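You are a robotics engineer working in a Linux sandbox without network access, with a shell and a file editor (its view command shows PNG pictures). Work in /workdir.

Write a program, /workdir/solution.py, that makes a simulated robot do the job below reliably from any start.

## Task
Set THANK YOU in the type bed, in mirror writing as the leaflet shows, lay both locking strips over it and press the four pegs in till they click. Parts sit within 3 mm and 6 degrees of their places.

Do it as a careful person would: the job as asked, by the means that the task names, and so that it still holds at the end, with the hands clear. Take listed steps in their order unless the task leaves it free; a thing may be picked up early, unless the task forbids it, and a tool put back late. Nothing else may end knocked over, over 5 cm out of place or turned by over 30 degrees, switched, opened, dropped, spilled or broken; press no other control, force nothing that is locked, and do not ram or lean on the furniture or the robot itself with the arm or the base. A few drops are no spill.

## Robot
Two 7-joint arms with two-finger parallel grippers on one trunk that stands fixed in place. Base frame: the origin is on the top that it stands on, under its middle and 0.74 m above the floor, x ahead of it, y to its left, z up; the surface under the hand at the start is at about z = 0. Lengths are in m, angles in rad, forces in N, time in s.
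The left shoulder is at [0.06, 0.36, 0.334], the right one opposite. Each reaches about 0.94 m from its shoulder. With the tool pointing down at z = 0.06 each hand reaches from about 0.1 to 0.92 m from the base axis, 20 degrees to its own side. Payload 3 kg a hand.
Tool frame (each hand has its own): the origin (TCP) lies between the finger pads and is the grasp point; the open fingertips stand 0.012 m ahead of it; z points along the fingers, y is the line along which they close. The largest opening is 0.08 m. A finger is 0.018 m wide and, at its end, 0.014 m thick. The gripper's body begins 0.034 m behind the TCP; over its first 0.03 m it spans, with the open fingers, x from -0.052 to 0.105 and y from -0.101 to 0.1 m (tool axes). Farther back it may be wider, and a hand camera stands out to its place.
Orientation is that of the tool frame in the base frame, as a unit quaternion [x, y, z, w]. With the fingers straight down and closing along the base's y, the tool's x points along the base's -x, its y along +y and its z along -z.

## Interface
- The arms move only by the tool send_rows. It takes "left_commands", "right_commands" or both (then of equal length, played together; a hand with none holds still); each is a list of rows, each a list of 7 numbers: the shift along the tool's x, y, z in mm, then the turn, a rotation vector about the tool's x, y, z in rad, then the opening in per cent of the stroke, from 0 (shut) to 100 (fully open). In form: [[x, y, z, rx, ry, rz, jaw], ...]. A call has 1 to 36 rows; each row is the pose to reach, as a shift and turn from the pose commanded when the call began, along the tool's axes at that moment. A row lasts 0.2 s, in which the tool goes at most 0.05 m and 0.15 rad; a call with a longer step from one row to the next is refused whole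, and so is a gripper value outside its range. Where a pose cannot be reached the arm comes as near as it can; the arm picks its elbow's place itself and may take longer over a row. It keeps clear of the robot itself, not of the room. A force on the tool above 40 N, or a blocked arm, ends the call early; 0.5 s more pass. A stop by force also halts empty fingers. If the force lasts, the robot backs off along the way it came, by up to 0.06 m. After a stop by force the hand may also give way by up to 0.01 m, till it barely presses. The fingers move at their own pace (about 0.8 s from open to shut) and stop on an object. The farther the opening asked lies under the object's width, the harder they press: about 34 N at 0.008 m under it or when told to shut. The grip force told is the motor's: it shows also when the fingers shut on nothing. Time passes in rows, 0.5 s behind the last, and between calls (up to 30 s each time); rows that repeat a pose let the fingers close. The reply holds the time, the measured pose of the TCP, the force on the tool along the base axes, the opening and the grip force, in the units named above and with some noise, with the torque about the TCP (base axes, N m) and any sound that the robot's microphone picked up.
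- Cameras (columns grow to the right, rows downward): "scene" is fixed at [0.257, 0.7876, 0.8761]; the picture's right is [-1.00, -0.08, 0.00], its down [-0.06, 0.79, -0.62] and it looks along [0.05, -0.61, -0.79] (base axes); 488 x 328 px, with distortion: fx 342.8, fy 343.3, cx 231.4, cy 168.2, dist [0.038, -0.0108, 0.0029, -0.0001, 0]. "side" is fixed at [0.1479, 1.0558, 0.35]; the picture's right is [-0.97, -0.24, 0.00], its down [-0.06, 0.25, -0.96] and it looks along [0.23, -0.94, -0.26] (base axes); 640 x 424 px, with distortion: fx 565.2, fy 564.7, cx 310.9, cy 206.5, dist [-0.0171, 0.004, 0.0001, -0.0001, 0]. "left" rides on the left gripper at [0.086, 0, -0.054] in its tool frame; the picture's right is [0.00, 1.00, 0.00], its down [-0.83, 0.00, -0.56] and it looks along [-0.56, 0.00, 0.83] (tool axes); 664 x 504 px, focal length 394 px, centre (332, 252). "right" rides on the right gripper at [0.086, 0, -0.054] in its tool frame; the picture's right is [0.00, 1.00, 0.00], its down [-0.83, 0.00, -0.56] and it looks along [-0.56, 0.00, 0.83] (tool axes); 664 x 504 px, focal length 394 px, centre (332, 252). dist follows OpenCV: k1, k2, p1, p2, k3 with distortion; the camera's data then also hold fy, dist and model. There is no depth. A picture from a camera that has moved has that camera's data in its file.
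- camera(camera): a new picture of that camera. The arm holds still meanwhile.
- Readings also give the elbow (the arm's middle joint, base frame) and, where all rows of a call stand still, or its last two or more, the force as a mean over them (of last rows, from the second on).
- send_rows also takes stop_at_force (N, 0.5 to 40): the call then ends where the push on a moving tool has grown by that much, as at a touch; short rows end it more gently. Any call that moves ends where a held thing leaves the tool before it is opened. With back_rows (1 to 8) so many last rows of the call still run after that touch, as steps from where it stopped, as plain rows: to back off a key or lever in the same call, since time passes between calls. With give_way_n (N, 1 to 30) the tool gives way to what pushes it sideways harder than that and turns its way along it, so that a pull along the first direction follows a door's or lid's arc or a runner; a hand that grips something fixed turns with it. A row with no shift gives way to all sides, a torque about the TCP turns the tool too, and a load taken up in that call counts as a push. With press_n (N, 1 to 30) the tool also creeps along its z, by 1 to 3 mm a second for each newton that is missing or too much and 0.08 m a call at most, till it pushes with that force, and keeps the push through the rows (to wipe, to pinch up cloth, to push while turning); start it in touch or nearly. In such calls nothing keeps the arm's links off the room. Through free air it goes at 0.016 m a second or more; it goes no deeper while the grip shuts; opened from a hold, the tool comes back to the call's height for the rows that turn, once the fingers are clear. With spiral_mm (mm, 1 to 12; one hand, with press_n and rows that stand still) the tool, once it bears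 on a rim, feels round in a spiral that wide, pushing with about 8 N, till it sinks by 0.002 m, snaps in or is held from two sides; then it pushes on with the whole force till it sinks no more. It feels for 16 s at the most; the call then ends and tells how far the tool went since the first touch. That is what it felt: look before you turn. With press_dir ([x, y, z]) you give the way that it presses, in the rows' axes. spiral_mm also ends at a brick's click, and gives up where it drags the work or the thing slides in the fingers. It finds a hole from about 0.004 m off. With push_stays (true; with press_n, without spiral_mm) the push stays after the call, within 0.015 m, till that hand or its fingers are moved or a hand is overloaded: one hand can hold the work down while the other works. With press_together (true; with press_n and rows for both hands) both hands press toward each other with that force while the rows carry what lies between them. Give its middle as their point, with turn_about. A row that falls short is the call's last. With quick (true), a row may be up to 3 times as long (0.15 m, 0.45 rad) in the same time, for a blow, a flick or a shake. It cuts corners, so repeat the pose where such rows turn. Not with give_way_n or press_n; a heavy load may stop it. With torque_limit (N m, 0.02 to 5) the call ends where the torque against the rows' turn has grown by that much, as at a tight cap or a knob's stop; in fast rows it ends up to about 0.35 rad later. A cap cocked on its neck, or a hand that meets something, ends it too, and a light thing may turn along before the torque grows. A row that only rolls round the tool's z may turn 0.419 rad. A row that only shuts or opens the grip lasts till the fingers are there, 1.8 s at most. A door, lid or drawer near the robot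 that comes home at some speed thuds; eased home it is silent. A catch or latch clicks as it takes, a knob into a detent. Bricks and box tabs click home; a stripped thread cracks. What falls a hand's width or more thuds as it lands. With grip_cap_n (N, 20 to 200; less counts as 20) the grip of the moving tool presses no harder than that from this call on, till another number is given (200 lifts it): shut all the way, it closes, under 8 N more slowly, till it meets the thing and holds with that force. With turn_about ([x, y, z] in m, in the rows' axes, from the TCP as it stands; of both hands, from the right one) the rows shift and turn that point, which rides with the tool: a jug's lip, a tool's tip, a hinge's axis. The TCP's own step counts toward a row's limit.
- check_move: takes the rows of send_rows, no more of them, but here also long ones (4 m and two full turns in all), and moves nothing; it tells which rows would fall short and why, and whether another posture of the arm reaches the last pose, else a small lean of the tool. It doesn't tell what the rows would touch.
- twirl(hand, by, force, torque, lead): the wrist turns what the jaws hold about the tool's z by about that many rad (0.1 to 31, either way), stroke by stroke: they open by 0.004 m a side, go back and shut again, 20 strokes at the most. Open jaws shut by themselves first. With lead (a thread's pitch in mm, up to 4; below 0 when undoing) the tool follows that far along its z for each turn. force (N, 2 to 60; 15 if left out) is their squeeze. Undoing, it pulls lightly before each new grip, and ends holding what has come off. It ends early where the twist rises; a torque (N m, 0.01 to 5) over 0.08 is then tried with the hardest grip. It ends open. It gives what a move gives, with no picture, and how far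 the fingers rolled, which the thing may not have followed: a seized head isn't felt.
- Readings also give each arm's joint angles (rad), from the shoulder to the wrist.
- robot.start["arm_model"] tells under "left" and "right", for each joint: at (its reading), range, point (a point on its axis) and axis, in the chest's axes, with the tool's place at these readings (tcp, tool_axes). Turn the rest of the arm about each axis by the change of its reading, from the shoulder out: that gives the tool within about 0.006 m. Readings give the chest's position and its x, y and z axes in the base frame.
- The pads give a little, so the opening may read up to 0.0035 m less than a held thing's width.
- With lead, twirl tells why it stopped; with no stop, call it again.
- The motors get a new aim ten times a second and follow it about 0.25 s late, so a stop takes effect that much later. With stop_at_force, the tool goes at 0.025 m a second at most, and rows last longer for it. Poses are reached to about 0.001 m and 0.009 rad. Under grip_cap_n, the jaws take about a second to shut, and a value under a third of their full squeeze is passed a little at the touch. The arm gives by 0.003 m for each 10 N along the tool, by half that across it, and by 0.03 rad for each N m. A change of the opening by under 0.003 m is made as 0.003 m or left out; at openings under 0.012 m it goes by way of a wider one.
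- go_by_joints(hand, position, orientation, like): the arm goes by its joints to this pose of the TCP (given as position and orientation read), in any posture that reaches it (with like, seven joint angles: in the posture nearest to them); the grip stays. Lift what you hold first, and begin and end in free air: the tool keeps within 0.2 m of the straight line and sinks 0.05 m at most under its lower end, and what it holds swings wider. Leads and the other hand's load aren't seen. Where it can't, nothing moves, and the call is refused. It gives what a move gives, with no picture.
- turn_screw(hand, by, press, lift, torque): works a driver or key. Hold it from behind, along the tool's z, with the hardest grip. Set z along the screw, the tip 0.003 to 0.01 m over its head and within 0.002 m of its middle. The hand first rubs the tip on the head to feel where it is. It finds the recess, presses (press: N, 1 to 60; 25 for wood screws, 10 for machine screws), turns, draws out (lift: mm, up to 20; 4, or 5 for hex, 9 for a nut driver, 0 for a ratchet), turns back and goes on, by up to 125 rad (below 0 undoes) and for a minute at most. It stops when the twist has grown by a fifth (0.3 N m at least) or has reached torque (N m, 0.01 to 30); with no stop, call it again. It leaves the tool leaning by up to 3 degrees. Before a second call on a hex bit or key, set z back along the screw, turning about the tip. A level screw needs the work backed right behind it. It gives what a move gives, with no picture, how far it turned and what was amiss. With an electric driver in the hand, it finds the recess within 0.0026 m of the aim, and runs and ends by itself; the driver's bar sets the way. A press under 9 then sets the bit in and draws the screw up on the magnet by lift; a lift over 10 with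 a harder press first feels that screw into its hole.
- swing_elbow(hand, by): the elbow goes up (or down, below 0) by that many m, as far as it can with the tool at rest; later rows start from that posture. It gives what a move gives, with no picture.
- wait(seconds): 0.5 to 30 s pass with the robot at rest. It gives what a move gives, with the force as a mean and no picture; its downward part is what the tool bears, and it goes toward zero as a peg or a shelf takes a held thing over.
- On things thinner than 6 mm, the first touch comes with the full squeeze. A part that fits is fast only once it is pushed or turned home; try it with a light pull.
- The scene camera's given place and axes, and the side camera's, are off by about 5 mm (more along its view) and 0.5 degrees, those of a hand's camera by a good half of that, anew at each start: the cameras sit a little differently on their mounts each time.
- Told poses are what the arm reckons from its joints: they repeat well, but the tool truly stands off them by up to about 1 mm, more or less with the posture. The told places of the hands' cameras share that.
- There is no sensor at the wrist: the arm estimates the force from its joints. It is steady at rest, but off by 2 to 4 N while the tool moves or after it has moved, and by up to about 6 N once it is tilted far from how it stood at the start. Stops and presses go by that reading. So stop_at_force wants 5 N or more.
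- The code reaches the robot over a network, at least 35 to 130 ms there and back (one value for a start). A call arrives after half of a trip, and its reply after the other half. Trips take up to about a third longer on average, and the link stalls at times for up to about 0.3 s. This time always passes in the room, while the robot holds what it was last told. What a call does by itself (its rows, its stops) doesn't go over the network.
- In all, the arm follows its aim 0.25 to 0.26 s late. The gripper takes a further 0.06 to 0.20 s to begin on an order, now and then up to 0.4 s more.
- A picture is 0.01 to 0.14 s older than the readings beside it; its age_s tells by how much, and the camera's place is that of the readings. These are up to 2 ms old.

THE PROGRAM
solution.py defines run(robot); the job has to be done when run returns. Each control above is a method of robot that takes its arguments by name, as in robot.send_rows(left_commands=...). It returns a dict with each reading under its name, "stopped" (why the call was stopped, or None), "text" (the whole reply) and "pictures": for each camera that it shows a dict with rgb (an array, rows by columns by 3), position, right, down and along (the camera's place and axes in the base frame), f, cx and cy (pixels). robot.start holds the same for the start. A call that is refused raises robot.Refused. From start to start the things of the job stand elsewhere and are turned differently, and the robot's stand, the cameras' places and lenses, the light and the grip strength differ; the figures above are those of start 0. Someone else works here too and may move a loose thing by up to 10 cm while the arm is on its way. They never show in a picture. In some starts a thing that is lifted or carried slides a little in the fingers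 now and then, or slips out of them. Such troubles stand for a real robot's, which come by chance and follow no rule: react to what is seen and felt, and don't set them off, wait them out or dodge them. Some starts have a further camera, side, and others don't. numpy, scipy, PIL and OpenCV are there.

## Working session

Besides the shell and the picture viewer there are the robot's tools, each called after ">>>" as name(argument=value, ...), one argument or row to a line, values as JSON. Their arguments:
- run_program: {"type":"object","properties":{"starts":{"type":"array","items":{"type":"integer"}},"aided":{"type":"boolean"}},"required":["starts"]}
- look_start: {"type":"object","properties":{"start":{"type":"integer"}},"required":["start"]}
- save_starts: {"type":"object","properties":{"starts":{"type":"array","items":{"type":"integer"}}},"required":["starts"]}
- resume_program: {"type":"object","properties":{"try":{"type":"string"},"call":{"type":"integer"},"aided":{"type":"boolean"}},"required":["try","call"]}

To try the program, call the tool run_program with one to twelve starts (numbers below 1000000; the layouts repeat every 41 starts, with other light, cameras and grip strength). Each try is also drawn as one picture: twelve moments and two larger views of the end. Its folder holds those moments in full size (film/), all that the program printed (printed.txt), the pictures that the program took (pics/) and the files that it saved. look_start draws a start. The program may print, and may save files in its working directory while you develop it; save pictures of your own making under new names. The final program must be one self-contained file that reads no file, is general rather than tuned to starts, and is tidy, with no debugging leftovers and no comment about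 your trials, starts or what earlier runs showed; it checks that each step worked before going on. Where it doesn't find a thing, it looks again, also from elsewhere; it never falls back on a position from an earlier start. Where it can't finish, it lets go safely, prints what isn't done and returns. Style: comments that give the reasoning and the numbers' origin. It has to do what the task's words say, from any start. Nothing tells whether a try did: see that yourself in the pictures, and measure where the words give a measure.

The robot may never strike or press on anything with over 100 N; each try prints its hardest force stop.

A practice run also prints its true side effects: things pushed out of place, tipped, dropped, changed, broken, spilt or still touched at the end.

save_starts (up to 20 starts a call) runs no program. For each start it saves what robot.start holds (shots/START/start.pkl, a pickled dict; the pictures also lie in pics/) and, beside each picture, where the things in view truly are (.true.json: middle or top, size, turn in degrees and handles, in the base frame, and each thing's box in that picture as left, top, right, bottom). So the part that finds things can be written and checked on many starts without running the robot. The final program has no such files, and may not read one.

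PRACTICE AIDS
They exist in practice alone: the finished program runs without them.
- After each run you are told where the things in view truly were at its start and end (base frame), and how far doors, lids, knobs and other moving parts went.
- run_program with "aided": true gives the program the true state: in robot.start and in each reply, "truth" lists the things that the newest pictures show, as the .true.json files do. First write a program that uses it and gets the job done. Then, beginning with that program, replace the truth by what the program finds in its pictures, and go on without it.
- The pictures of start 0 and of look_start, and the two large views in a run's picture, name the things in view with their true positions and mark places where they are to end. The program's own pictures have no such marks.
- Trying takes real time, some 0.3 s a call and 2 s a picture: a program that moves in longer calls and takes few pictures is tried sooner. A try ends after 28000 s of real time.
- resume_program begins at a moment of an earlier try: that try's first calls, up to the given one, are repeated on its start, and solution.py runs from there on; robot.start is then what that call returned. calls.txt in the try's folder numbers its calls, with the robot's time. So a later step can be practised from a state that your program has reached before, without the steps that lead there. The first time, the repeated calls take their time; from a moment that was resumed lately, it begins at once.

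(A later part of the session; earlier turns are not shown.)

>>> run_program(
  starts=[27,28,30,31,32,33,35,36,37,39,40],
)

```text
start 27: the program ran to its end; ended at 921 s after 638 calls; force stops 0; side effects: none; picture: runs/034_start27/film.png
truly, at the start (base frame, m): letter t block middle [0.3, 0.211, 0.019], turned -85.0 degrees; letter h block middle [0.475, -0.037, 0.019], turned -69.0 degrees; letter a block middle [0.298, 0.315, 0.019], turned 0.0 degrees; letter n block middle [0.185, 0.074, 0.019], turned -132.0 degrees; letter k block middle [0.339, 0.388, 0.019], turned -77.0 degrees; long locking strip middle [0.486, 0.42, 0.004], turned -179.0 degrees; letter y block middle [0.155, -0.188, 0.019], turned -77.0 degrees; letter o block middle [0.434, 0.053, 0.019], turned 147.0 degrees; letter u block middle [0.144, -0.02, 0.019], turned -108.0 degrees; short locking strip middle [0.489, 0.226, 0.004], turned -83.0 degrees; locking peg middle [0.491, 0.106, 0.009], turned -150.0 degrees; locking peg middle [0.316, -0.128, 0.009], turned 136.0 degrees; locking peg middle [0.531, -0.328, 0.009], turned 146.0 degrees; locking peg middle [0.204, -0.057, 0.009], turned 176.0 degrees; leaflet middle [0.664, 0.05, 0.133], turned -90.0 degrees; carton of blank cards middle [0.69, -0.57, 0.035], turned -83.0 degrees
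truly, at the end (base frame, m): letter t block middle [0.339, -0.01, 0.031], turned -90.0 degrees; letter h block middle [0.339, 0.02, 0.031], turned -90.0 degrees; letter a block middle [0.339, 0.05, 0.031], turned -90.0 degrees; letter n block middle [0.339, 0.08, 0.031], turned -90.0 degrees; letter k block middle [0.339, 0.11, 0.031], turned -90.0 degrees; long locking strip middle [0.34, 0.05, 0.03], turned 90.0 degrees; letter y block middle [0.281, 0.02, 0.031], turned -90.0 degrees; letter o block middle [0.281, 0.05, 0.031], turned 90.0 degrees; letter u block middle [0.281, 0.08, 0.031], turned -90.0 degrees; short locking strip middle [0.281, 0.05, 0.03], turned -90.0 degrees; locking peg middle [0.339, -0.04, 0.034], turned 164.0 degrees; locking peg middle [0.281, 0.11, 0.034], turned 100.0 degrees; locking peg middle [0.281, -0.01, 0.034], turned -87.0 degrees; locking peg middle [0.339, 0.14, 0.034], turned 104.0 degrees; letter e block middle [0.285, 0.36, 0.019], turned -75.0 degrees
Done: THANK YOU is set, both strips lie over it and all four pegs clicked.

start 28: the program ran to its end; ended at 983 s after 661 calls; force stops 0; side effects: none; picture: runs/034_start28/film.png
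truly, at the start (base frame, m): letter t block middle [0.509, 0.362, 0.019], turned -90.0 degrees; letter h block middle [0.555, -0.326, 0.019], turned 94.0 degrees; letter a block middle [0.147, 0.238, 0.019], turned 27.0 degrees; letter n block middle [0.108, -0.182, 0.019], turned -71.0 degrees; letter k block middle [0.515, 0.041, 0.019], turned -166.0 degrees; long locking strip middle [0.397, 0.287, 0.004], turned -102.0 degrees; letter y block middle [0.469, -0.067, 0.019], turned -126.0 degrees; letter o block middle [0.174, -0.047, 0.019], turned 173.0 degrees; letter u block middle [0.353, -0.197, 0.019], turned 45.0 degrees; short locking strip middle [0.444, 0.067, 0.004], turned -95.0 degrees; locking peg middle [0.401, 0.006, 0.009], turned -12.0 degrees; locking peg middle [0.519, -0.236, 0.009], turned 110.0 degrees; locking peg middle [0.5, -0.119, 0.009], turned -59.0 degrees; locking peg middle [0.428, -0.416, 0.009], turned -127.0 degrees; leaflet middle [0.657, -0.025, 0.133], turned -92.0 degrees; letter e block middle [0.285, 0.31, 0.019], turned -75.0 degrees
truly, at the end (base frame, m): letter t block middle [0.339, -0.06, 0.031], turned -90.0 degrees; letter h block middle [0.339, -0.03, 0.031], turned -90.0 degrees; letter a block middle [0.339, 0.0, 0.031], turned -90.0 degrees; letter n block middle [0.339, 0.03, 0.031], turned -90.0 degrees; letter k block middle [0.339, 0.06, 0.031], turned -90.0 degrees; long locking strip middle [0.339, -0.001, 0.03], turned -90.0 degrees; letter y block middle [0.281, -0.03, 0.031], turned -90.0 degrees; letter o block middle [0.281, 0.0, 0.031], turned -90.0 degrees; letter u block middle [0.281, 0.03, 0.031], turned -90.0 degrees; short locking strip middle [0.281, 0.0, 0.03], turned -90.0 degrees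; locking peg middle [0.339, 0.09, 0.034], turned -91.0 degrees; locking peg middle [0.281, -0.06, 0.034], turned -107.0 degrees; locking peg middle [0.339, -0.09, 0.034], turned -72.0 degrees; locking peg middle [0.281, 0.06, 0.034], turned -84.0 degrees
Done: THANK YOU is set, both strips lie over it and all four pegs clicked.

start 30: the program ran to its end; ended at 2222 s after 1286 calls; force stops 0; side effects: none; picture: runs/034_start30/film.png
truly, at the start (base frame, m): letter t block middle [0.191, 0.273, 0.019], turned 154.0 degrees; letter h block middle [0.505, -0.135, 0.019], turned 166.0 degrees; letter a block middle [0.429, 0.184, 0.019], turned 51.0 degrees; letter n block middle [0.511, -0.057, 0.019], turned 80.0 degrees; letter k block middle [0.282, 0.242, 0.019], turned 81.0 degrees; long locking strip middle [0.371, 0.33, 0.004], turned -167.0 degrees; letter y block middle [0.471, -0.276, 0.019], turned 70.0 degrees; letter o block middle [0.484, 0.184, 0.019], turned 130.0 degrees; letter u block middle [0.279, -0.3, 0.019], turned -80.0 degrees; short locking strip middle [0.165, 0.098, 0.004], turned 77.0 degrees; locking peg middle [0.226, -0.134, 0.009], turned 92.0 degrees; locking peg middle [0.398, -0.297, 0.009], turned 174.0 degrees; locking peg middle [0.454, 0.084, 0.009], turned -118.0 degrees; locking peg middle [0.193, -0.065, 0.009], turned 84.0 degrees; leaflet middle [0.659, 0.07, 0.133], turned -89.0 degrees; letter l block middle [0.28, -0.145, 0.019], turned -110.0 degrees
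truly, at the end (base frame, m): letter t block middle [0.339, 0.04, 0.031], turned -90.0 degrees; letter h block middle [0.339, 0.07, 0.031], turned -90.0 degrees; letter a block middle [0.339, 0.1, 0.031], turned -90.0 degrees; letter n block middle [0.339, 0.13, 0.031], turned 90.0 degrees; letter k block middle [0.339, 0.16, 0.031], turned -90.0 degrees; long locking strip middle [0.339, 0.099, 0.03], turned 90.0 degrees; letter y block middle [0.281, 0.07, 0.031], turned -90.0 degrees; letter o block middle [0.281, 0.1, 0.031], turned 90.0 degrees; letter u block middle [0.281, 0.13, 0.031], turned -90.0 degrees; short locking strip middle [0.28, 0.1, 0.03], turned 90.0 degrees; locking peg middle [0.281, 0.16, 0.034], turned 72.0 degrees; locking peg middle [0.339, 0.19, 0.034], turned -104.0 degrees; locking peg middle [0.339, 0.01, 0.034], turned -76.0 degrees; locking peg middle [0.024, -0.048, 0.009], turned -37.0 degrees; letter e block middle [0.285, 0.41, 0.019], turned -75.0 degrees
Not done (a peg is not in its place: no hand can get at a peg). Still to be set: a peg.

start 31: the program ran to its end; ended at 862 s after 596 calls; force stops 0; side effects: none; picture: runs/034_start31/film.png
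truly, at the start (base frame, m): letter t block middle [0.417, 0.347, 0.019], turned 152.0 degrees; letter h block middle [0.328, -0.18, 0.019], turned 86.0 degrees; letter a block middle [0.517, -0.073, 0.019], turned -175.0 degrees; letter n block middle [0.497, -0.263, 0.019], turned -54.0 degrees; letter k block middle [0.172, 0.033, 0.019], turned -58.0 degrees; long locking strip middle [0.477, 0.146, 0.004], turned -104.0 degrees; letter y block middle [0.331, -0.225, 0.019], turned -113.0 degrees; letter o block middle [0.323, 0.15, 0.019], turned -137.0 degrees; letter u block middle [0.302, -0.386, 0.019], turned 1.0 degrees; short locking strip middle [0.442, -0.065, 0.004], turned 103.0 degrees; locking peg middle [0.281, -0.159, 0.009], turned 35.0 degrees; locking peg middle [0.385, -0.095, 0.009], turned 17.0 degrees; locking peg middle [0.346, -0.292, 0.009], turned 174.0 degrees; locking peg middle [0.433, -0.033, 0.008], turned 123.0 degrees; leaflet middle [0.663, -0.012, 0.133], turned -91.0 degrees; letter l block middle [0.28, -0.245, 0.019], turned -110.0 degrees
truly, at the end (base frame, m): letter t block middle [0.339, -0.06, 0.031], turned -90.0 degrees; letter h block middle [0.339, -0.03, 0.031], turned 90.0 degrees; letter a block middle [0.339, 0.0, 0.031], turned -90.0 degrees; letter n block middle [0.339, 0.03, 0.031], turned 90.0 degrees; letter k block middle [0.339, 0.06, 0.031], turned -90.0 degrees; long locking strip middle [0.339, 0.0, 0.03], turned -90.0 degrees; letter y block middle [0.281, -0.03, 0.031], turned -90.0 degrees; letter o block middle [0.281, 0.0, 0.031], turned -90.0 degrees; letter u block middle [0.281, 0.03, 0.031], turned -90.0 degrees; short locking strip middle [0.281, 0.0, 0.03], turned 90.0 degrees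; locking peg middle [0.339, 0.09, 0.034], turned 91.0 degrees; locking peg middle [0.339, -0.09, 0.034], turned 15.0 degrees; locking peg middle [0.281, -0.06, 0.034], turned 95.0 degrees; locking peg middle [0.281, 0.06, 0.034], turned -113.0 degrees
Done: THANK YOU is set, both strips lie over it and all four pegs clicked.

start 32: the program ran to its end; ended at 981 s after 689 calls; force stops 0; side effects: none; picture: runs/034_start32/film.png
truly, at the start (base frame, m): letter t block middle [0.441, 0.17, 0.019], turned 39.0 degrees; letter h block middle [0.263, -0.365, 0.019], turned -158.0 degrees; letter a block middle [0.176, -0.002, 0.019], turned -160.0 degrees; letter n block middle [0.486, -0.001, 0.019], turned 33.0 degrees; letter k block middle [0.305, 0.112, 0.019], turned 109.0 degrees; long locking strip middle [0.506, 0.169, 0.004], turned -97.0 degrees; letter y block middle [0.386, -0.439, 0.019], turned 111.0 degrees; letter o block middle [0.203, -0.061, 0.019], turned 8.0 degrees; letter u block middle [0.449, -0.148, 0.019], turned -150.0 degrees; short locking strip middle [0.421, 0.038, 0.004], turned -89.0 degrees; locking peg middle [0.229, -0.451, 0.009], turned -155.0 degrees; locking peg middle [0.501, -0.238, 0.009], turned -8.0 degrees; locking peg middle [0.412, -0.267, 0.009], turned 88.0 degrees; locking peg middle [0.379, -0.52, 0.009], turned 59.0 degrees; leaflet middle [0.664, -0.05, 0.133], turned -90.0 degrees; letter l block middle [0.28, -0.295, 0.019], turned -110.0 degrees
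truly, at the end (base frame, m): letter t block middle [0.339, -0.11, 0.031], turned -90.0 degrees; letter h block middle [0.339, -0.08, 0.031], turned -90.0 degrees; letter a block middle [0.339, -0.05, 0.031], turned -90.0 degrees; letter n block middle [0.339, -0.02, 0.031], turned 90.0 degrees; letter k block middle [0.339, 0.01, 0.031], turned -90.0 degrees; long locking strip middle [0.339, -0.05, 0.03], turned -90.0 degrees; letter y block middle [0.281, -0.08, 0.031], turned -90.0 degrees; letter o block middle [0.281, -0.05, 0.031], turned -90.0 degrees; letter u block middle [0.281, -0.02, 0.031], turned -90.0 degrees; short locking strip middle [0.281, -0.051, 0.03], turned -90.0 degrees; locking peg middle [0.339, -0.14, 0.034], turned 105.0 degrees; locking peg middle [0.339, 0.04, 0.034], turned -76.0 degrees; locking peg middle [0.281, 0.01, 0.034], turned -105.0 degrees; locking peg middle [0.281, -0.11, 0.034], turned -75.0 degrees
Done: THANK YOU is set, both strips lie over it and all four pegs clicked.

start 33: the program ran to its end; ended at 786 s after 556 calls; force stops 0; side effects: none; picture: runs/034_start33/film.png
truly, at the start (base frame, m): letter t block middle [0.278, 0.196, 0.019], turned -79.0 degrees; letter h block middle [0.339, -0.226, 0.019], turned -92.0 degrees; letter a block middle [0.166, 0.006, 0.019], turned 178.0 degrees; letter n block middle [0.516, -0.12, 0.019], turned -168.0 degrees; letter k block middle [0.368, 0.353, 0.019], turned -159.0 degrees; long locking strip middle [0.551, 0.284, 0.004], turned -175.0 degrees; letter y block middle [0.283, -0.15, 0.019], turned 32.0 degrees; letter o block middle [0.429, -0.091, 0.019], turned 38.0 degrees; letter u block middle [0.097, -0.208, 0.019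], turned 148.0 degrees; short locking strip middle [0.468, 0.116, 0.004], turned -157.0 degrees; locking peg middle [0.262, -0.352, 0.009], turned -71.0 degrees; locking peg middle [0.484, -0.065, 0.009], turned -124.0 degrees; locking peg middle [0.48, -0.008, 0.009], turned -173.0 degrees; locking peg middle [0.174, -0.15, 0.009], turned 107.0 degrees; leaflet middle [0.662, 0.008, 0.133], turned -90.0 degrees; letter e block middle [0.285, 0.31, 0.019], turned -75.0 degrees
truly, at the end (base frame, m): letter t block middle [0.339, -0.06, 0.031], turned -90.0 degrees; letter h block middle [0.339, -0.03, 0.031], turned -90.0 degrees; letter a block middle [0.339, 0.0, 0.031], turned -90.0 degrees; letter n block middle [0.339, 0.03, 0.031], turned -90.0 degrees; letter k block middle [0.339, 0.06, 0.031], turned -90.0 degrees; long locking strip middle [0.339, 0.0, 0.03], turned 90.0 degrees; letter y block middle [0.281, -0.03, 0.031], turned -90.0 degrees; letter o block middle [0.281, 0.0, 0.031], turned 90.0 degrees; short locking strip middle [0.281, 0.0, 0.03], turned 90.0 degrees; locking peg middle [0.281, -0.06, 0.034], turned 89.0 degrees; locking peg middle [0.339, 0.09, 0.034], turned -88.0 degrees; locking peg middle [0.339, -0.09, 0.034], turned -87.0 degrees; locking peg middle [0.281, 0.06, 0.034], turned 90.0 degrees
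Done: THANK YOU is set, both strips lie over it and all four pegs clicked.

start 35: the program ran to its end; ended at 1279 s after 845 calls; force stops 1, the hardest at 40 N; side effects: none; picture: runs/034_start35/film.png
truly, at the start (base frame, m): letter t block middle [0.415, 0.234, 0.019], turned 85.0 degrees; letter h block middle [0.195, -0.325, 0.019], turned 121.0 degrees; letter a block middle [0.254, -0.108, 0.019], turned -67.0 degrees; letter n block middle [0.479, -0.246, 0.019], turned -107.0 degrees; letter k block middle [0.493, 0.298, 0.019], turned -170.0 degrees; long locking strip middle [0.319, 0.331, 0.004], turned 79.0 degrees; letter y block middle [0.543, -0.218, 0.019], turned -179.0 degrees; letter o block middle [0.06, 0.074, 0.019], turned -141.0 degrees; letter u block middle [0.311, -0.131, 0.019], turned -79.0 degrees; short locking strip middle [0.431, 0.033, 0.004], turned -74.0 degrees; locking peg middle [0.182, -0.193, 0.009], turned -128.0 degrees; locking peg middle [0.435, -0.081, 0.009], turned 25.0 degrees; locking peg middle [0.361, -0.043, 0.009], turned -130.0 degrees; locking peg middle [0.441, 0.017, 0.017], turned 92.0 degrees; leaflet middle [0.613, 0.028, 0.133], turned -91.0 degrees; letter l block middle [0.23, -0.195, 0.019], turned -110.0 degrees
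truly, at the end (base frame, m): letter t block middle [0.289, -0.01, 0.031], turned -90.0 degrees; letter h block middle [0.289, 0.02, 0.031], turned 90.0 degrees; letter a block middle [0.289, 0.05, 0.031], turned -90.0 degrees; letter n block middle [0.289, 0.08, 0.031], turned -90.0 degrees; letter k block middle [0.289, 0.11, 0.031], turned -90.0 degrees; long locking strip middle [0.289, 0.05, 0.03], turned 90.0 degrees; letter y block middle [0.231, 0.02, 0.031], turned -90.0 degrees; letter o block middle [0.231, 0.05, 0.031], turned 90.0 degrees; letter u block middle [0.231, 0.08, 0.031], turned -90.0 degrees; short locking strip middle [0.231, 0.05, 0.03], turned -90.0 degrees; locking peg middle [0.289, 0.14, 0.034], turned 75.0 degrees; locking peg middle [0.231, 0.11, 0.034], turned 79.0 degrees; locking peg middle [0.289, -0.04, 0.034], turned -95.0 degrees; locking peg middle [0.231, -0.01, 0.034], turned 45.0 degrees
Done: THANK YOU is set, both strips lie over it and all four pegs clicked.

start 36: the program ran to its end; ended at 1084 s after 702 calls; force stops 0; side effects: none; picture: runs/034_start36/film.png
truly, at the start (base frame, m): letter t block middle [0.385, 0.393, 0.019], turned -59.0 degrees; letter h block middle [0.427, 0.091, 0.019], turned 160.0 degrees; letter a block middle [0.178, 0.176, 0.019], turned 21.0 degrees; letter n block middle [0.211, -0.174, 0.019], turned 128.0 degrees; letter k block middle [0.239, 0.384, 0.019], turned -164.0 degrees; long locking strip middle [0.438, 0.485, 0.004], turned -176.0 degrees; letter y block middle [0.162, -0.111, 0.019], turned -34.0 degrees; letter o block middle [0.413, 0.177, 0.019], turned -55.0 degrees; letter u block middle [0.369, -0.144, 0.019], turned -88.0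 degrees; short locking strip middle [0.486, 0.225, 0.004], turned 72.0 degrees; locking peg middle [0.391, 0.023, 0.009], turned -173.0 degrees; locking peg middle [0.285, 0.038, 0.009], turned 112.0 degrees; locking peg middle [0.493, 0.159, 0.01], turned 5.0 degrees; locking peg middle [0.217, -0.075, 0.009], turned -21.0 degrees; letter l block middle [0.28, -0.045, 0.019], turned -110.0 degrees; letter e block middle [0.285, 0.51, 0.019], turned -75.0 degrees
truly, at the end (base frame, m): letter t block middle [0.339, 0.14, 0.031], turned -90.0 degrees; letter h block middle [0.339, 0.17, 0.031], turned 90.0 degrees; letter a block middle [0.339, 0.2, 0.031], turned -90.0 degrees; letter n block middle [0.339, 0.23, 0.031], turned 90.0 degrees; letter k block middle [0.339, 0.26, 0.031], turned -90.0 degrees; long locking strip middle [0.339, 0.2, 0.03], turned 90.0 degrees; letter y block middle [0.281, 0.17, 0.031], turned -90.0 degrees; letter o block middle [0.281, 0.2, 0.031], turned -90.0 degrees; letter u block middle [0.281, 0.23, 0.031], turned -90.0 degrees; short locking strip middle [0.281, 0.2, 0.03], turned 90.0 degrees; locking peg middle [0.281, 0.26, 0.034], turned 82.0 degrees; locking peg middle [0.281, 0.14, 0.034], turned 91.0 degrees; locking peg middle [0.339, 0.29, 0.034], turned 13.0 degrees; locking peg middle [0.339, 0.11, 0.034], turned -74.0 degrees; letter e block middle [0.285, 0.51, 0.019], turned -75.0 degrees
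Done: THANK YOU is set, both strips lie over it and all four pegs clicked.

start 37: the program ran to its end; ended at 981 s after 685 calls; force stops 0; side effects: none; picture: runs/034_start37/film.png
truly, at the start (base frame, m): letter t block middle [0.226, 0.201, 0.019], turned -60.0 degrees; letter h block middle [0.247, -0.187, 0.019], turned -62.0 degrees; letter a block middle [0.248, 0.145, 0.019], turned -71.0 degrees; letter n block middle [0.513, -0.201, 0.019], turned -76.0 degrees; letter k block middle [0.337, 0.205, 0.019], turned 50.0 degrees; long locking strip middle [0.581, 0.242, 0.004], turned -171.0 degrees; letter y block middle [0.38, -0.164, 0.019], turned -144.0 degrees; letter o block middle [0.488, 0.353, 0.019], turned 172.0 degrees; letter u block middle [0.287, -0.327, 0.019], turned 12.0 degrees; short locking strip middle [0.475, -0.018, 0.004], turned -60.0 degrees; locking peg middle [0.371, -0.356, 0.009], turned -124.0 degrees; locking peg middle [0.197, -0.078, 0.009], turned 162.0 degrees; locking peg middle [0.353, -0.29, 0.009], turned -87.0 degrees; locking peg middle [0.339, -0.24, 0.009], turned 67.0 degrees; leaflet middle [0.66, -0.024, 0.133], turned -92.0 degrees; letter l block middle [0.28, -0.245, 0.019], turned -110.0 degrees
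truly, at the end (base frame, m): letter t block middle [0.339, -0.06, 0.031], turned -90.0 degrees; letter h block middle [0.339, -0.03, 0.031], turned -90.0 degrees; letter a block middle [0.339, 0.0, 0.031], turned -90.0 degrees; letter n block middle [0.339, 0.03, 0.031], turned -90.0 degrees; letter k block middle [0.339, 0.06, 0.031], turned -90.0 degrees; long locking strip middle [0.339, 0.0, 0.03], turned 90.0 degrees; letter y block middle [0.281, -0.03, 0.031], turned -90.0 degrees; letter o block middle [0.281, 0.0, 0.031], turned -90.0 degrees; letter u block middle [0.281, 0.03, 0.031], turned -90.0 degrees; short locking strip middle [0.281, 0.0, 0.03], turned -90.0 degrees; locking peg middle [0.339, -0.09, 0.034], turned -92.0 degrees; locking peg middle [0.339, 0.09, 0.034], turned 45.0 degrees; locking peg middle [0.281, -0.06, 0.034], turned 106.0 degrees; locking peg middle [0.281, 0.06, 0.034], turned 105.0 degrees
Done: THANK YOU is set, both strips lie over it and all four pegs clicked.

start 39: the program ran to its end; ended at 927 s after 628 calls; force stops 1, the hardest at 40 N; side effects: none; picture: runs/034_start39/film.png
truly, at the start (base frame, m): letter t block middle [0.527, 0.254, 0.019], turned 12.0 degrees; letter h block middle [0.353, -0.197, 0.019], turned -152.0 degrees; letter a block middle [0.201, 0.205, 0.019], turned 160.0 degrees; letter n block middle [0.527, 0.2, 0.019], turned 133.0 degrees; letter k block middle [0.132, 0.245, 0.019], turned 118.0 degrees; long locking strip middle [0.461, 0.512, 0.004], turned 68.0 degrees; letter y block middle [0.094, 0.133, 0.019], turned 119.0 degrees; letter o block middle [0.182, 0.306, 0.019], turned 158.0 degrees; letter u block middle [0.51, 0.117, 0.019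], turned -167.0 degrees; short locking strip middle [0.43, 0.277, 0.004], turned 120.0 degrees; locking peg middle [0.366, -0.12, 0.009], turned -117.0 degrees; locking peg middle [0.31, -0.106, 0.009], turned 48.0 degrees; locking peg middle [0.159, -0.066, 0.009], turned 112.0 degrees; locking peg middle [0.405, 0.113, 0.009], turned -160.0 degrees; leaflet middle [0.664, 0.2, 0.133], turned -90.0 degrees; letter e block middle [0.285, 0.51, 0.019], turned -75.0 degrees
truly, at the end (base frame, m): letter t block middle [0.339, 0.14, 0.031], turned -90.0 degrees; letter h block middle [0.339, 0.17, 0.031], turned -90.0 degrees; letter a block middle [0.339, 0.2, 0.031], turned -90.0 degrees; letter n block middle [0.339, 0.23, 0.031], turned -90.0 degrees; letter k block middle [0.339, 0.26, 0.031], turned -90.0 degrees; long locking strip middle [0.339, 0.201, 0.03], turned -90.0 degrees; letter y block middle [0.281, 0.17, 0.031], turned -90.0 degrees; letter o block middle [0.281, 0.2, 0.031], turned 90.0 degrees; letter u block middle [0.281, 0.23, 0.031], turned -90.0 degrees; short locking strip middle [0.281, 0.2, 0.03], turned 90.0 degrees; locking peg middle [0.339, 0.11, 0.034], turned -76.0 degrees; locking peg middle [0.339, 0.29, 0.034], turned 75.0 degrees; locking peg middle [0.281, 0.14, 0.034], turned 104.0 degrees; locking peg middle [0.281, 0.26, 0.034], turned 90.0 degrees; letter e block middle [0.285, 0.51, 0.019], turned -75.0 degrees
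Done: THANK YOU is set, both strips lie over it and all four pegs clicked.

start 40: the program ran to its end; ended at 951 s after 647 calls; force stops 0; side effects: none; picture: runs/034_start40/film.png
truly, at the start (base frame, m): letter t block middle [0.479, 0.306, 0.019], turned 24.0 degrees; letter h block middle [0.109, -0.243, 0.019], turned 48.0 degrees; letter a block middle [0.212, 0.074, 0.019], turned 169.0 degrees; letter n block middle [0.368, -0.122, 0.019], turned 132.0 degrees; letter k block middle [0.22, 0.251, 0.019], turned -163.0 degrees; long locking strip middle [0.488, 0.144, 0.004], turned -110.0 degrees; letter y block middle [0.484, -0.001, 0.019], turned 97.0 degrees; letter o block middle [0.113, 0.084, 0.019], turned 45.0 degrees; letter u block middle [0.425, 0.01, 0.019], turned 0.0 degrees; short locking strip middle [0.338, 0.325, 0.004], turned 5.0 degrees; locking peg middle [0.239, -0.035, 0.009], turned 75.0 degrees; locking peg middle [0.124, -0.04, 0.009], turned -104.0 degrees; locking peg middle [0.178, -0.142, 0.009], turned 15.0 degrees; locking peg middle [0.538, -0.085, 0.009], turned 90.0 degrees; leaflet middle [0.664, 0.1, 0.133], turned -90.0 degrees; letter e block middle [0.285, 0.41, 0.019], turned -75.0 degrees
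truly, at the end (base frame, m): letter t block middle [0.339, 0.04, 0.031], turned -90.0 degrees; letter h block middle [0.339, 0.07, 0.031], turned -90.0 degrees; letter a block middle [0.339, 0.1, 0.031], turned -90.0 degrees; letter n block middle [0.339, 0.13, 0.031], turned 90.0 degrees; letter k block middle [0.339, 0.16, 0.031], turned -90.0 degrees; long locking strip middle [0.339, 0.1, 0.03], turned -90.0 degrees; letter y block middle [0.281, 0.07, 0.031], turned -90.0 degrees; letter o block middle [0.281, 0.1, 0.031], turned -90.0 degrees; letter u block middle [0.281, 0.13, 0.031], turned -90.0 degrees; short locking strip middle [0.281, 0.1, 0.03], turned 90.0 degrees; locking peg middle [0.281, 0.16, 0.034], turned 101.0 degrees; locking peg middle [0.281, 0.04, 0.034], turned 105.0 degrees; locking peg middle [0.339, 0.19, 0.034], turned 105.0 degrees; locking peg middle [0.339, 0.01, 0.034], turned -75.0 degrees; letter e block middle [0.285, 0.41, 0.019], turned -75.0 degrees
Done: THANK YOU is set, both strips lie over it and all four pegs clicked.
```

```bash
cd /workdir; python dev/sum.py 034
```

```text
== 034_start27 ['638', '921.3'] Done: THANK YOU is set, both strips lie over it and all four pegs clicked.
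 SURVEY#20 |T#48 r@ |H#75 l@ |A#103o r@ |N#131 r@ |K#158 l~ l |Y#204 l@ |O#230 l |U#256 r~
   {#277 t382.6 send_rows right {'stop_at_force': 8} [186.2  20.   53.8] F [ 0.2 -0.5  0.6] w0.0  the held thing left the tool; }
   [Lost block U slipped out of the right hand] SEARCH#278 EXAMINE#281 r@ INSPECT#317 |long#322 l |short#343 l INSPECT#368 |peg#370 lloo r@ PRESS#411 'snap' |peg#418 lloo r
   {ODD joints 0.44 stopped (right hand): the held thing left the tool;  measured one} 'thud'
   [Lost a peg slipped out of the right hand] SEARCH#446 EXAMINE#451 rbo
   {ODD joints 0.91 stopped (right hand): the held thing left the tool;  measured one} 'thud'
   [Lost a peg slipped out of the right hand] SEARCH#466 EXAMINE#469 rup~ rloo l@ PRESS#537 'snap' |peg#544 lloo r PRESS#580 'snap' |peg#587 rloo l@ PRESS#627 'snap' INSPECT#634
== 034_start28 ['658', '982.5'] Done: THANK YOU is set, both strips lie over it and all four pegs clicked.
oo SURVEY#20RRR
   [Setback the right hand did not get there: it fell short]o |T#77
   [Lost block T is no longer where it was] SEARCH#82 EXAMINE#107o cpu8 l@ |H#143 r |A#168 r~ r@ |N#215 l@ |K#245 r@ |Y#273 r |O#299 l@ |U#328 l@ INSPECT#353 |long#358 l |short#386 l INSPECT#412 |peg#417 rloo l PRESS#456 'snap' |peg#463 rsk~ rlo l@ PRESS#522 'snap' |peg#531 rloo lo@ PRESS#575 'snap' |peg#584 rsk~ rloo l@ PRESS#645 'snap' INSPECT#654
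== 034_start30 ['1271', '2221.9'] Not done (a peg is not in its place: no hand can get at a peg). Still to be set: a peg.
 SURVEY#20 |T#54o l~o l@ |H#102 r@ |A#129 l@ |N#156 r~ r |K#201 r@ |Y#225 r~ r@ |O#271 lo@ |U#300 l@ INSPECT#329 |long#331 l |short#354 r INSPECT#382 |peg#387 rloo lo@ PRESS#428 'snap' |peg#435 rloo lo@ PRESS#478 'snap' |peg#487 llo
   {ODD joints 0.02 stopped (left hand): the held thing left the tool;  measured one}
   [Lost a peg slipped out of the left hand] SEARCH#501o EXAMINE#518 EXAMINE#529 lloo r PRESS#601 'snap' |peg#608 SEARCH#608 EXAMINE#625..x8 cpu9oooRRRoRR EXAMINE#1002..x3 EMPTY_HANDS#1036
   [Setback a peg is not in its place: it is nowhere to be seen] INSPECT#1036ooRo |peg#1097 SEARCH#1097 EXAMINE#1113..x3
   [Unreachable no hand can get at a peg]
   [Unreachable no hand can get at a peg] EMPTY_HANDS#1167
   [Setback a peg is not in its place: no hand can get at a peg] INSPECT#1167ooR |peg#1225 SEARCH#1225 EXAMINE#1240 EXAMINE#1251RR
   [Unreachable no hand can get at a peg]
   [Unreachable no hand can get at a peg] EMPTY_HANDS#1281
   [Setback a peg is not in its place: no hand can get at a peg] INSPECT#1281
== 034_start31 ['591', '861.9'] Done: THANK YOU is set, both strips lie over it and all four pegs clicked.
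 SURVEY#20RRRxR |T#72 r@ |H#102 r@ |A#127 r |N#153 r@ |K#180
   [Lost block K is no longer where it was] SEARCH#187 EXAMINE#191 l@ |Y#226 l@ |O#253 r@ |U#282R l@ INSPECT#318 |long#320 l |short#343 r INSPECT#372 |peg#377 lloo r@ PRESS#418 'snap' |peg#425 rsk~ rloo l@ PRESS#484 'snap' |peg#491 rloo lo PRESS#534 'snap' |peg#541 lloo ro@ PRESS#582 'snap' INSPECT#589
== 034_start32 ['686', '980.6'] Done: THANK YOU is set, both strips lie over it and all four pegs clicked.
o SURVEY#20o |T#52
   [Lost block T is no longer where it was] SEARCH#56 EXAMINE#58 l |H#87RR l@ |A#134 l |N#160 r@ |K#190 l~ r@ |Y#240 r |O#266 l@ |U#295 r@ INSPECT#323 |long#325 l |short#352 r INSPECT#380 |peg#382 rup~ rloo l@ PRESS#442 'snap' |peg#451o rsk~R lloo ro@ PRESS#519 'snap' |peg#528 rloo l@ PRESS#569 'snap' |peg#576 rlo
   {#588 t824.8 send_rows right {} [ 383.3 -510.2   65.5] F [-0.4 -1.  -0.9] w0.0  the held thing left the tool; }
   [Lost a peg slipped out of the right hand] SEARCH#589 EXAMINE#591 rbo lup~ lloo ro@ PRESS#678 'snap' INSPECT#685
== 034_start33 ['555', '786.3'] Done: THANK YOU is set, both strips lie over it and all four pegs clicked.
o SURVEY#20o |T#61 cpu8 r@ |H#85o r |A#110 l |N#136 r@ |K#164 lo |Y#191 l |O#216 r@ |U#245 l~o l INSPECT#296 |long#302 l |short#328 l INSPECT#354 |peg#359 rloo l PRESS#397 'snap' |peg#404 rloo l@ PRESS#447 'snap' |peg#454 lloo r PRESS#492 'snap' |peg#499R llo ro PRESS#545 'snap' INSPECT#552
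== 034_start35 ['844', '1279.0'] Done: THANK YOU is set, both strips lie over it and all four pegs clicked.
 SURVEY#20oo |T#51 l
   {ODD joints 0.45 stopped (left hand): the held thing left the tool;  measured one}
   [Lost block T slipped out of the left hand] SEARCH#64 EXAMINE#68 cpu9 lloo r~ l@ |H#149 l~ l@ |A#199 l@ |N#226 r |K#254 lo |Y#282 r~ r |O#328 r~ r@ |U#375 l INSPECT#404 |long#406 r |short#435 r INSPECT#460 |peg#466 lsk~ llo r@ PRESS#525 'snap'
   {#532 t738.3 send_rows right {} [287.5 139.6  58.1] F [-2.1  0.6  0.3] w2.9  F passed its limit at 40 N (the readings} |peg#532 rloo l PRESS#572 'snap' |peg#579 lloo r PRESS#618 'snap' |peg#625
   [Lost a peg is no longer where it was] SEARCH#632 EXAMINE#640..x7 rsk~
   [Lost a peg may have rolled over] SEARCH#776 EXAMINE#781o lloo r@ PRESS#829 'snap' INSPECT#838
== 034_start36 ['701', '1083.9'] Done: THANK YOU is set, both strips lie over it and all four pegs clicked.
 SURVEY#20Roo |T#59oo l |H#85 l |A#111 r |N#135 l~ r |K#185 l~o r
   {ODD joints 1.62 stopped (right hand): the held thing left the tool;  measured one}
   [Lost block K slipped out of the right hand] SEARCH#223 EXAMINE#229o cpu9 lloo r~ r |Y#302 l~o r |O#351 r@ |U#377 r INSPECT#404 |long#409 lo |short#434 r INSPECT#462 |peg#467 lloo r@ PRESS#514 'snap' |peg#521 llo
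   {#537 t807.4 send_rows left {} [226.6 -77.6  66.7] F [ 1.  -0.6 -1.5] w0.0  the held thing left the tool; }
   [Lost a peg slipped out of the left hand] SEARCH#538 EXAMINE#540 lloo r PRESS#585 'snap' |peg#592 lloo r@ PRESS#634 'snap' |peg#641 lloo r@ PRESS#686 'snap' INSPECT#695
== 034_start37 ['685', '981.2'] Done: THANK YOU is set, both strips lie over it and all four pegs clicked.
ooo SURVEY#20o |T#58 r@ |H#82 l |A#104 r |N#131 r~ r |K#178 l |Y#204
   [Lost block Y is no longer where it was] SEARCH#208 EXAMINE#212 r@ |O#248 l
   {ODD joints 0.65 stopped (left hand): the held thing left the tool;  measured one}
   [Lost block O slipped out of the left hand] SEARCH#263 EXAMINE#265 cpu9 lloo r~ r@ |U#337 l INSPECT#365 |long#371 l
   {ODD joints 0.32 stopped (left hand): the held thing left the tool;  measured one}
   [Lost the long strip slipped out of the left hand] SEARCH#386 EXAMINE#388 l |short#416 l INSPECT#440 |peg#445 llo
   {#458 t647.2 send_rows left {} [185.5 -74.2  66.2] F [-0.2  0.3  0. ] w0.0  the held thing left the tool; }
   [Lost a peg slipped out of the left hand] SEARCH#459 EXAMINE#462 lup~ llo r@ PRESS#529 'snap' |peg#536 rloo l PRESS#577 'snap' |peg#584 lloo r@ PRESS#624 'snap' |peg#631o lloo ro@ PRESS#674 'snap' INSPECT#681
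== 034_start39 ['627', '927.2'] Done: THANK YOU is set, both strips lie over it and all four pegs clicked.
 SURVEY#20Ro |T#60 l |H#87 r@ |A#114 r |N#141 l~ r@ |K#195 r~ r |Y#245 r~ r@ |O#294 l~o r |U#343 r INSPECT#369 |long#374 lo |short#397 lo INSPECT#423 |peg#425 lloo r@ PRESS#466 'snap' |peg#473 rloo l@ PRESS#513 'snap' |peg#520 lloo r PRESS#562 'snap' |peg#569 lloo r@ PRESS#614 'snap' INSPECT#621
== 034_start40 ['647', '951.3'] Done: THANK YOU is set, both strips lie over it and all four pegs clicked.
 SURVEY#20 |T#51 l |H#76 r~ l@ |A#128 r |N#157 l |K#183 r |Y#211 r~ l@ |O#260 r~ r@ |U#306 l INSPECT#333 |long#335 l |short#360 r INSPECT#389o |peg#395 lloo r@ PRESS#435 'snap' |peg#444 rsk~ rloo lo@ PRESS#502 'snap' |peg#511 lloo r@ PRESS#552 'snap' |peg#561 rsk~ lloo r@ PRESS#631 'snap' INSPECT#640
```

```bash
cd /workdir && awk '/#525 press/,/#532 bring/' runs/034_start35/log.txt | cut -c1-260; grep -n "limit" runs/034_start39/log.txt runs/034_start39/calls.txt runs/034_start35/calls.txt | cut -c1-300; grep -E "stop_at_force': (18|22|30|35)" runs/034_start39/log.txt | cut -c1-200; sed -n 526,534p runs/034_start35/calls.txt | cut -c1-300
```

```text
    #525 press  right peg<[287.7 140.5  34.1] [-89.9  -0.    0. ]> <[287.7 140.5  34.1] [-89.9  -0.    0. ]> 0
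         best press Fit(<[287.5 139.6  38.8] [-89.9   0.7   3.5]> 0.91 120)
      #529 t733.0 send_rows right {'stop_at_force': 22} [287.6 141.4  58.3] F [-1.5 -0.5  0.2] w0.0 {'heard': 'snap'} the force on the tool changed by as much as was asked; the c
      #531 t737.5 send_rows right {'stop_at_force': 18} [287.8 139.6  57.9] F [-0.7  0.5  0.5] w0.0  the force on the tool changed by as much as was asked; the c
      #532 t738.3 send_rows right {} [287.5 139.6  58.1] F [-2.1  0.6  0.3] w2.9  the force on the tool passed its limit at 40 N (the readings
    -> True 
#532 bring  peg <[90. 29. 34.] [-0.  0.  0.]>
runs/034_start39/log.txt:392:      #470 t679.9 send_rows right {'stop_at_force': 22} [339.9 288.9  58.5] F [-0.1 -0.2  1.7] w0.0 {'heard': 'snap'} the force on the tool passed its limit at 40 N (the readings
      #470 t679.9 send_rows right {'stop_at_force': 22} [339.9 288.9  58.5] F [-0.1 -0.2  1.7] w0.0 {'heard': 'snap'} the force on the tool passed its limit at 40 N (the readings
      #472 t684.3 send_rows right {'stop_at_force': 18} [339.4 289.8  58.6] F [ 0.  -1.7 15.2] w0.0  
      #517 t749.0 send_rows left {'stop_at_force': 22} [338.9 109.5  58.5] F [ 2.9 -0.4  1.9] w0.0 {'heard': 'snap'} the force on the tool changed by as much as was asked; the c
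      #519 t753.1 send_rows left {'stop_at_force': 18} [338.  110.5  58.6] F [ 2.7 -0.9 -0.8] w0.0  the force on the tool changed by as much as was asked; the c
      #566 t823.6 send_rows right {'stop_at_force': 22} [281.8 259.8  58.6] F [ 1.5  3.7 19. ] w0.0 {'heard': 'snap'} 
      #568 t826.9 send_rows right {'stop_at_force': 18} [281.  258.3  58.6] F [-0.3  1.   1.2] w0.0  the force on the tool changed by as much as was asked; the c
      #618 t909.5 send_rows right {'stop_at_force': 22} [282.2 139.3  58.4] F [-0.4 -0.2  1.1] w0.0 {'heard': 'snap'} the force on the tool changed by as much as was asked; the c
      #620 t913.9 send_rows right {'stop_at_force': 18} [281.6 138.7  58.6] F [-0.1 -0.8  1.2] w0.0  the force on the tool changed by as much as was asked; the c
526 726.7 s camera
527 728.1 s send_rows
528 729.1 s send_rows
529 733.0 s send_rows
530 734.0 s send_rows
531 737.5 s send_rows
532 738.3 s send_rows
533 739.4 s go_by_joints
534 741.5 s go_by_joints
```

```bash
cd /workdir && awk '/#487 bring/,/#563 /' runs/034_start30/log.txt | cut -c1-220 | head -50;  awk '/#608 bring/,/END/' runs/034_start30/log.txt | grep -v park | cut -c1-200 | head -80
```

```text
#487 bring  peg <[-60. -29.  34.] [-0.  0.  0.]>
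  #487 pick  peg<[192.9 -66.3   9. ] [-97.1  -0.   90. ]> <[-60. -29.  34.] [-0.  0.  0.]>
    #487 picking 
      -> (left, Grasp(lower w8 <[ -5.   0. -11.] [-0.  0. 90.]>)) 0.1s
    #491 measure  view81 peg<[192.9 -66.3   9. ] [-97.1  -0.   90. ]>
    #494 t676.5 send_rows left {'stop_at_force': 10} [194.7 -55.8  15.4] F [-0.6 -1.7 -0.7] w19.1  
    #497 grip left peg<[192.9 -66.4   9. ] [-96.1   0.   90. ]> Grasp(lower w8 <[ -5.   0. -11.] [-0.  0. 90.]>) <[-11.1  -0.6   5.4] [ -0.4   0.4 -89.6]>
      -> True 
    -> left 
  #499 hand_over  left <[-60. -29.  34.] [-0.  0.  0.]>
    #499 meeting  left
      -> (<[420.   0. 110.] [-90.   0. 135.]>, Grasp(top w18 <[ 0.   0.  14.5] [ 180.    0. -180.]>)) 0.0s
    ODD joints 0.02 stopped (left hand): the held thing left the tool; the commanded pose is now the measured one
    #501 t687.3 go_by_joints left {} [420.1  -0.1 109.6] F [ 1.  -0.9 -1.1] w0.0  the held thing left the tool; the commanded pose is now the 
    !! Lost a peg slipped out of the left hand
  #501 search  peg [ 0.4 -0.   0.1]
    #504 park left array
    #509 park right array
    ODD joints 0.17 None
    #513 t712.0 go_by_joints left {} [356.5  63.3 212.2] F [-0.1  0.2  0. ] w0.0  
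    #518 examine  peg view86 [578.4 340. ]
      search_pose (86, 87, 88, 89, 90) peg [578.4 340. ] Fit(<[ 450.2 -191.2   15.4] [-120.7  -64.2   84.9]> 0.09 335) 3.4s
    #529 examine  peg view86 [449.9 416.2]
      #531 park right array
    #535 park left array
    #543 park right array
    #546 park left array
  #558 pick  peg<[ 227.1 -133.5    9. ] [-86.9   0.   90. ]> <[-60. -29.  34.] [-0.  0.  0.]>
    #558 picking 
      -> (left, Grasp(lower w8 <[ -5.   0. -11.] [-0.  0. 90.]>)) 0.1s
    #558 park right array
    #566 measure  view101 peg<[ 227.1 -133.5    9. ] [-86.9   0.   90. ]>
    #569 t815.6 send_rows left {'stop_at_force': 10} [ 226.1 -123.5   14.8] F [-0.6 -3.3 -1.6] w19.1  
    #572 grip left peg<[ 227.  -134.5    9. ] [-88.5   0.   90. ]> Grasp(lower w8 <[ -5.   0. -11.] [-0.  0. 90.]>) <[-10.9  -0.3   5.3] [ -0.1  -0.1 -89.9]>
      -> True 
    -> left 
  #574 hand_over  left <[-60. -29.  34.] [-0.  0.  0.]>
    #574 meeting  left
      -> (<[420.   0. 110.] [-90.   0. 135.]>, Grasp(top w18 <[ 0.   0.  14.5] [ 180.    0. -180.]>)) 0.0s
    ODD joints 0.19 None
    #578 t830.8 go_by_joints right {} [420.3 -67.  170.1] F [ 0.4 -1.  -2.5] w18.6  
    fit (view102) any moved [-0.4 -0.9 -0.3] [-0.1  0.6  0. ] 0.78 120
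    #582 t834.3 send_rows right {'stop_at_force': 10} [420.3 -43.8 145. ] F [-0.3 -0.9 -0.7] w32.8  
    fit (view102, view103) any moved [ 0.2  1.5 -0.4] [0.  0.1 0. ] 0.79 240
    #584 t836.5 send_rows right {'stop_at_force': 10} [420.2 -20.5 123.8] F [-0.7 -1.  -2.1] w32.8  
    #584 grip right peg<[ 227.  -134.5    9. ] [-88.5   0.   90. ]> Grasp(top w18 <[ 0.   0.  14.5] [ 180.    0. -180.]>) <[ 0.3 -0.1 14.6] [180.   -0.1 179.9]>
      -> True 
    -> right 
  #587 set_part  right <[-60. -29.  34.] [-0.  0.  0.]>
    #587 park left array
#608 bring  peg <[ 60. -29.  34.] [-0.  0.  0.]>
  #608 search  peg
    #625 examine  peg view112 [202.   95.5]
      search_pose (112, 113, 114, 115) peg [202.   95.5] Fit(<[ 681.9 -450.2   61.8] [-79.4 -19.2 -77.7]> 0.12 237) 2.6s
    #633 examine  peg view112 [202.5  45.5]
      search_pose (112, 116, 117, 118) peg [202.5  45.5] Fit(<[ 674.8 -470.    70.4] [-70.3  22.3  46.5]> 0.06 205) 2.7s
    #643 examine  peg view119 [277.4 351.4]
    #651 examine  peg view122 [380.1 336.4]
      ODD joints 0.25 None
      #656 t960.7 go_by_joints left {} [440.1 163.7 156.6] F [ 0.1 -0.9 -1.7] w19.4  
      #669 REFUSED go_by_joints it found no way there; nothing moved
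      #677 REFUSED go_by_joints it found no way there; nothing moved
      search_pose (122, 123, 124, 125, 126) peg [380.1 336.4] Fit(<[ 23.2 -53.9  12.1] [160.4 -17.7 160.9]> 0.36 216) 3.1s
    ODD joints 0.16 None
    #690 t1040.1 go_by_joints left {} [634.8 262.6 272.5] F [-0.4 -1.7 -4.4] w19.4  
    ODD joints 0.21 None
    #704 t1064.1 go_by_joints right {} [162.6 167.3 256. ] F [ 1.1 -0.2  1. ] w0.0  
    #705 examine  peg view133 [462.2 374.9]
    ODD joints 0.24 None
    #727 t1105.0 go_by_joints left {} [ -7.4 792.9 271.9] F [-1.3 -0.8 -4.2] w19.4  
    ODD joints 0.24 None
    #729 t1107.9 go_by_joints left {} [375.5 729.1 255.9] F [-2.9 -0.1 -1.5] w19.4  
    ODD joints 0.19 None
    #730 t1110.4 go_by_joints left {} [590.6 373.6 252.7] F [ 0.2 -1.2 -2.8] w19.4  
    #735 REFUSED go_by_joints it found no way there; nothing moved
    #753 examine  peg view147 [381.5 288.5]
    ODD joints 0.26 None
    #781 t1206.3 go_by_joints left {} [494.1 549.9 253.1] F [ 0.   0.  -0.6] w19.4  
    #794 REFUSED go_by_joints it found no way there; nothing moved
    #822 examine  peg view171 [362.7 315.4]
      search_pose (171, 172, 173, 174) peg [362.7 315.4] Fit(<[ 691.7 -446.    50.7] [  19.3   24.4 -108. ]> 0.21 217) 2.4s
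    ODD joints 0.15 None
    #835 t1314.6 go_by_joints left {} [377.1 803.7 252.5] F [ 0.7 -2.8 -3.1] w19.4  
    #836 examine  peg view175 [409.3 294.2]
      search_pose (175, 176, 177, 178, 179) peg [409.3 294.2] Fit(<[568.9 757.1  28.6] [-48.1  -4.5 -18.1]> 0.07 273) 2.4s
    #854 CPU 12
    #858 CPU 9
    ODD joints 0.27 None
    #865 t1390.9 go_by_joints left {} [359.  771.8 255. ] F [-0.2 -1.9 -5.2] w19.4  
    ODD joints 0.18 None
    #895 t1440.8 go_by_joints right {} [ 628.1 -197.7  334.3] F [-0.6  0.  -1.3] w0.0  
      ODD joints 0.18 None
      #898 t1444.1 go_by_joints right {} [ 628.  -197.   334.6] F [-1.  -0.5 -3.4] w0.0  
    #934 REFUSED go_by_joints it found no way there; nothing moved
    #956 REFUSED go_by_joints it found no way there; nothing moved
    #965 REFUSED go_by_joints it found no way there; nothing moved
    ODD joints 0.17 None
    #983 t1615.6 go_by_joints right {} [455.6  35.6 252.8] F [ 1.4 -0.9 -2. ] w0.0  
    #987 REFUSED go_by_joints it found no way there; nothing moved
    #993 REFUSED go_by_joints it found no way there; nothing moved
    #1002 examine  peg view221 [227.7 335.1]
    #1008 examine  peg view221 [244.7 290.1]
      search_pose (221, 224, 225, 226, 227) peg [244.7 290.1] Fit(<[ 692.8 -548.5    7.6] [-88.6  52.5 -62.7]> 0.03 310) 2.8s
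    #1022 examine  peg view221 [346.7 320.6]
      search_pose (221, 229, 230, 231, 232) peg [346.7 320.6] Fit(<[ 673.9 -448.3   39. ] [-103.9  -37.1  145.1]> 0.08 315) 3.2s
  #1036 empty_hands  <[ 60. -29.  34.] [-0.  0.  0.]>
  !! Setback a peg is not in its place: it is nowhere to be seen
#1036 inspect  [4 steps]
  #1039 shows_set  view234 peg <[-90.  29.  34.] [-0.  0.  0.]>
    fit (view234) dark moved [0. 0. 0.] [0. 0. 0.] 0.00 0
    -> True 
  #1039 shows_set  view234 peg <[90. 29. 34.] [-0.  0.  0.]>
    fit (view234) dark moved [0. 0. 0.] [0. 0. 0.] 0.00 0
    -> True 
  #1039 shows_set  view234 peg <[-60. -29.  34.] [-0.  0.  0.]>
    fit (view234) dark moved [0. 0. 0.] [0. 0. 0.] 0.00 0
    -> True 
#1039 survey 
  ODD joints 0.17 None
  #1042 t1738.4 go_by_joints left {} [286.9 -15.9 271.9] F [-2.8 -1.5 -1.1] w19.4  
  ODD joints 0.17 None
  #1047 t1749.9 go_by_joints right {} [ 460.8 -220.1  272.6] F [ 2.2 -1.4  0.9] w0.0  
  #1076 REFUSED go_by_joints it found no way there; nothing moved
  ODD joints 0.41 None
  #1082 t1816.8 go_by_joints right {} [ 86.5  97.4 271.6] F [0.3 1.2 2. ] w0.0  
  fit (view235, view236, view237, view238, view239) grey moved [-0.3  0.7  0. ] [ 0.   0.  -0.2] 0.43 529
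#1097 bring  peg <[ 60. -29.  34.] [-0.  0.  0.]>
  #1097 search  peg
    #1113 examine  peg view256 [250.  66.]
      search_pose (256, 257, 258, 259) peg [250.  66.] Fit(<[ 682.8 -457.6   64.4] [-93.6 -57.1  95.5]> 0.02 237) 2.4s
```

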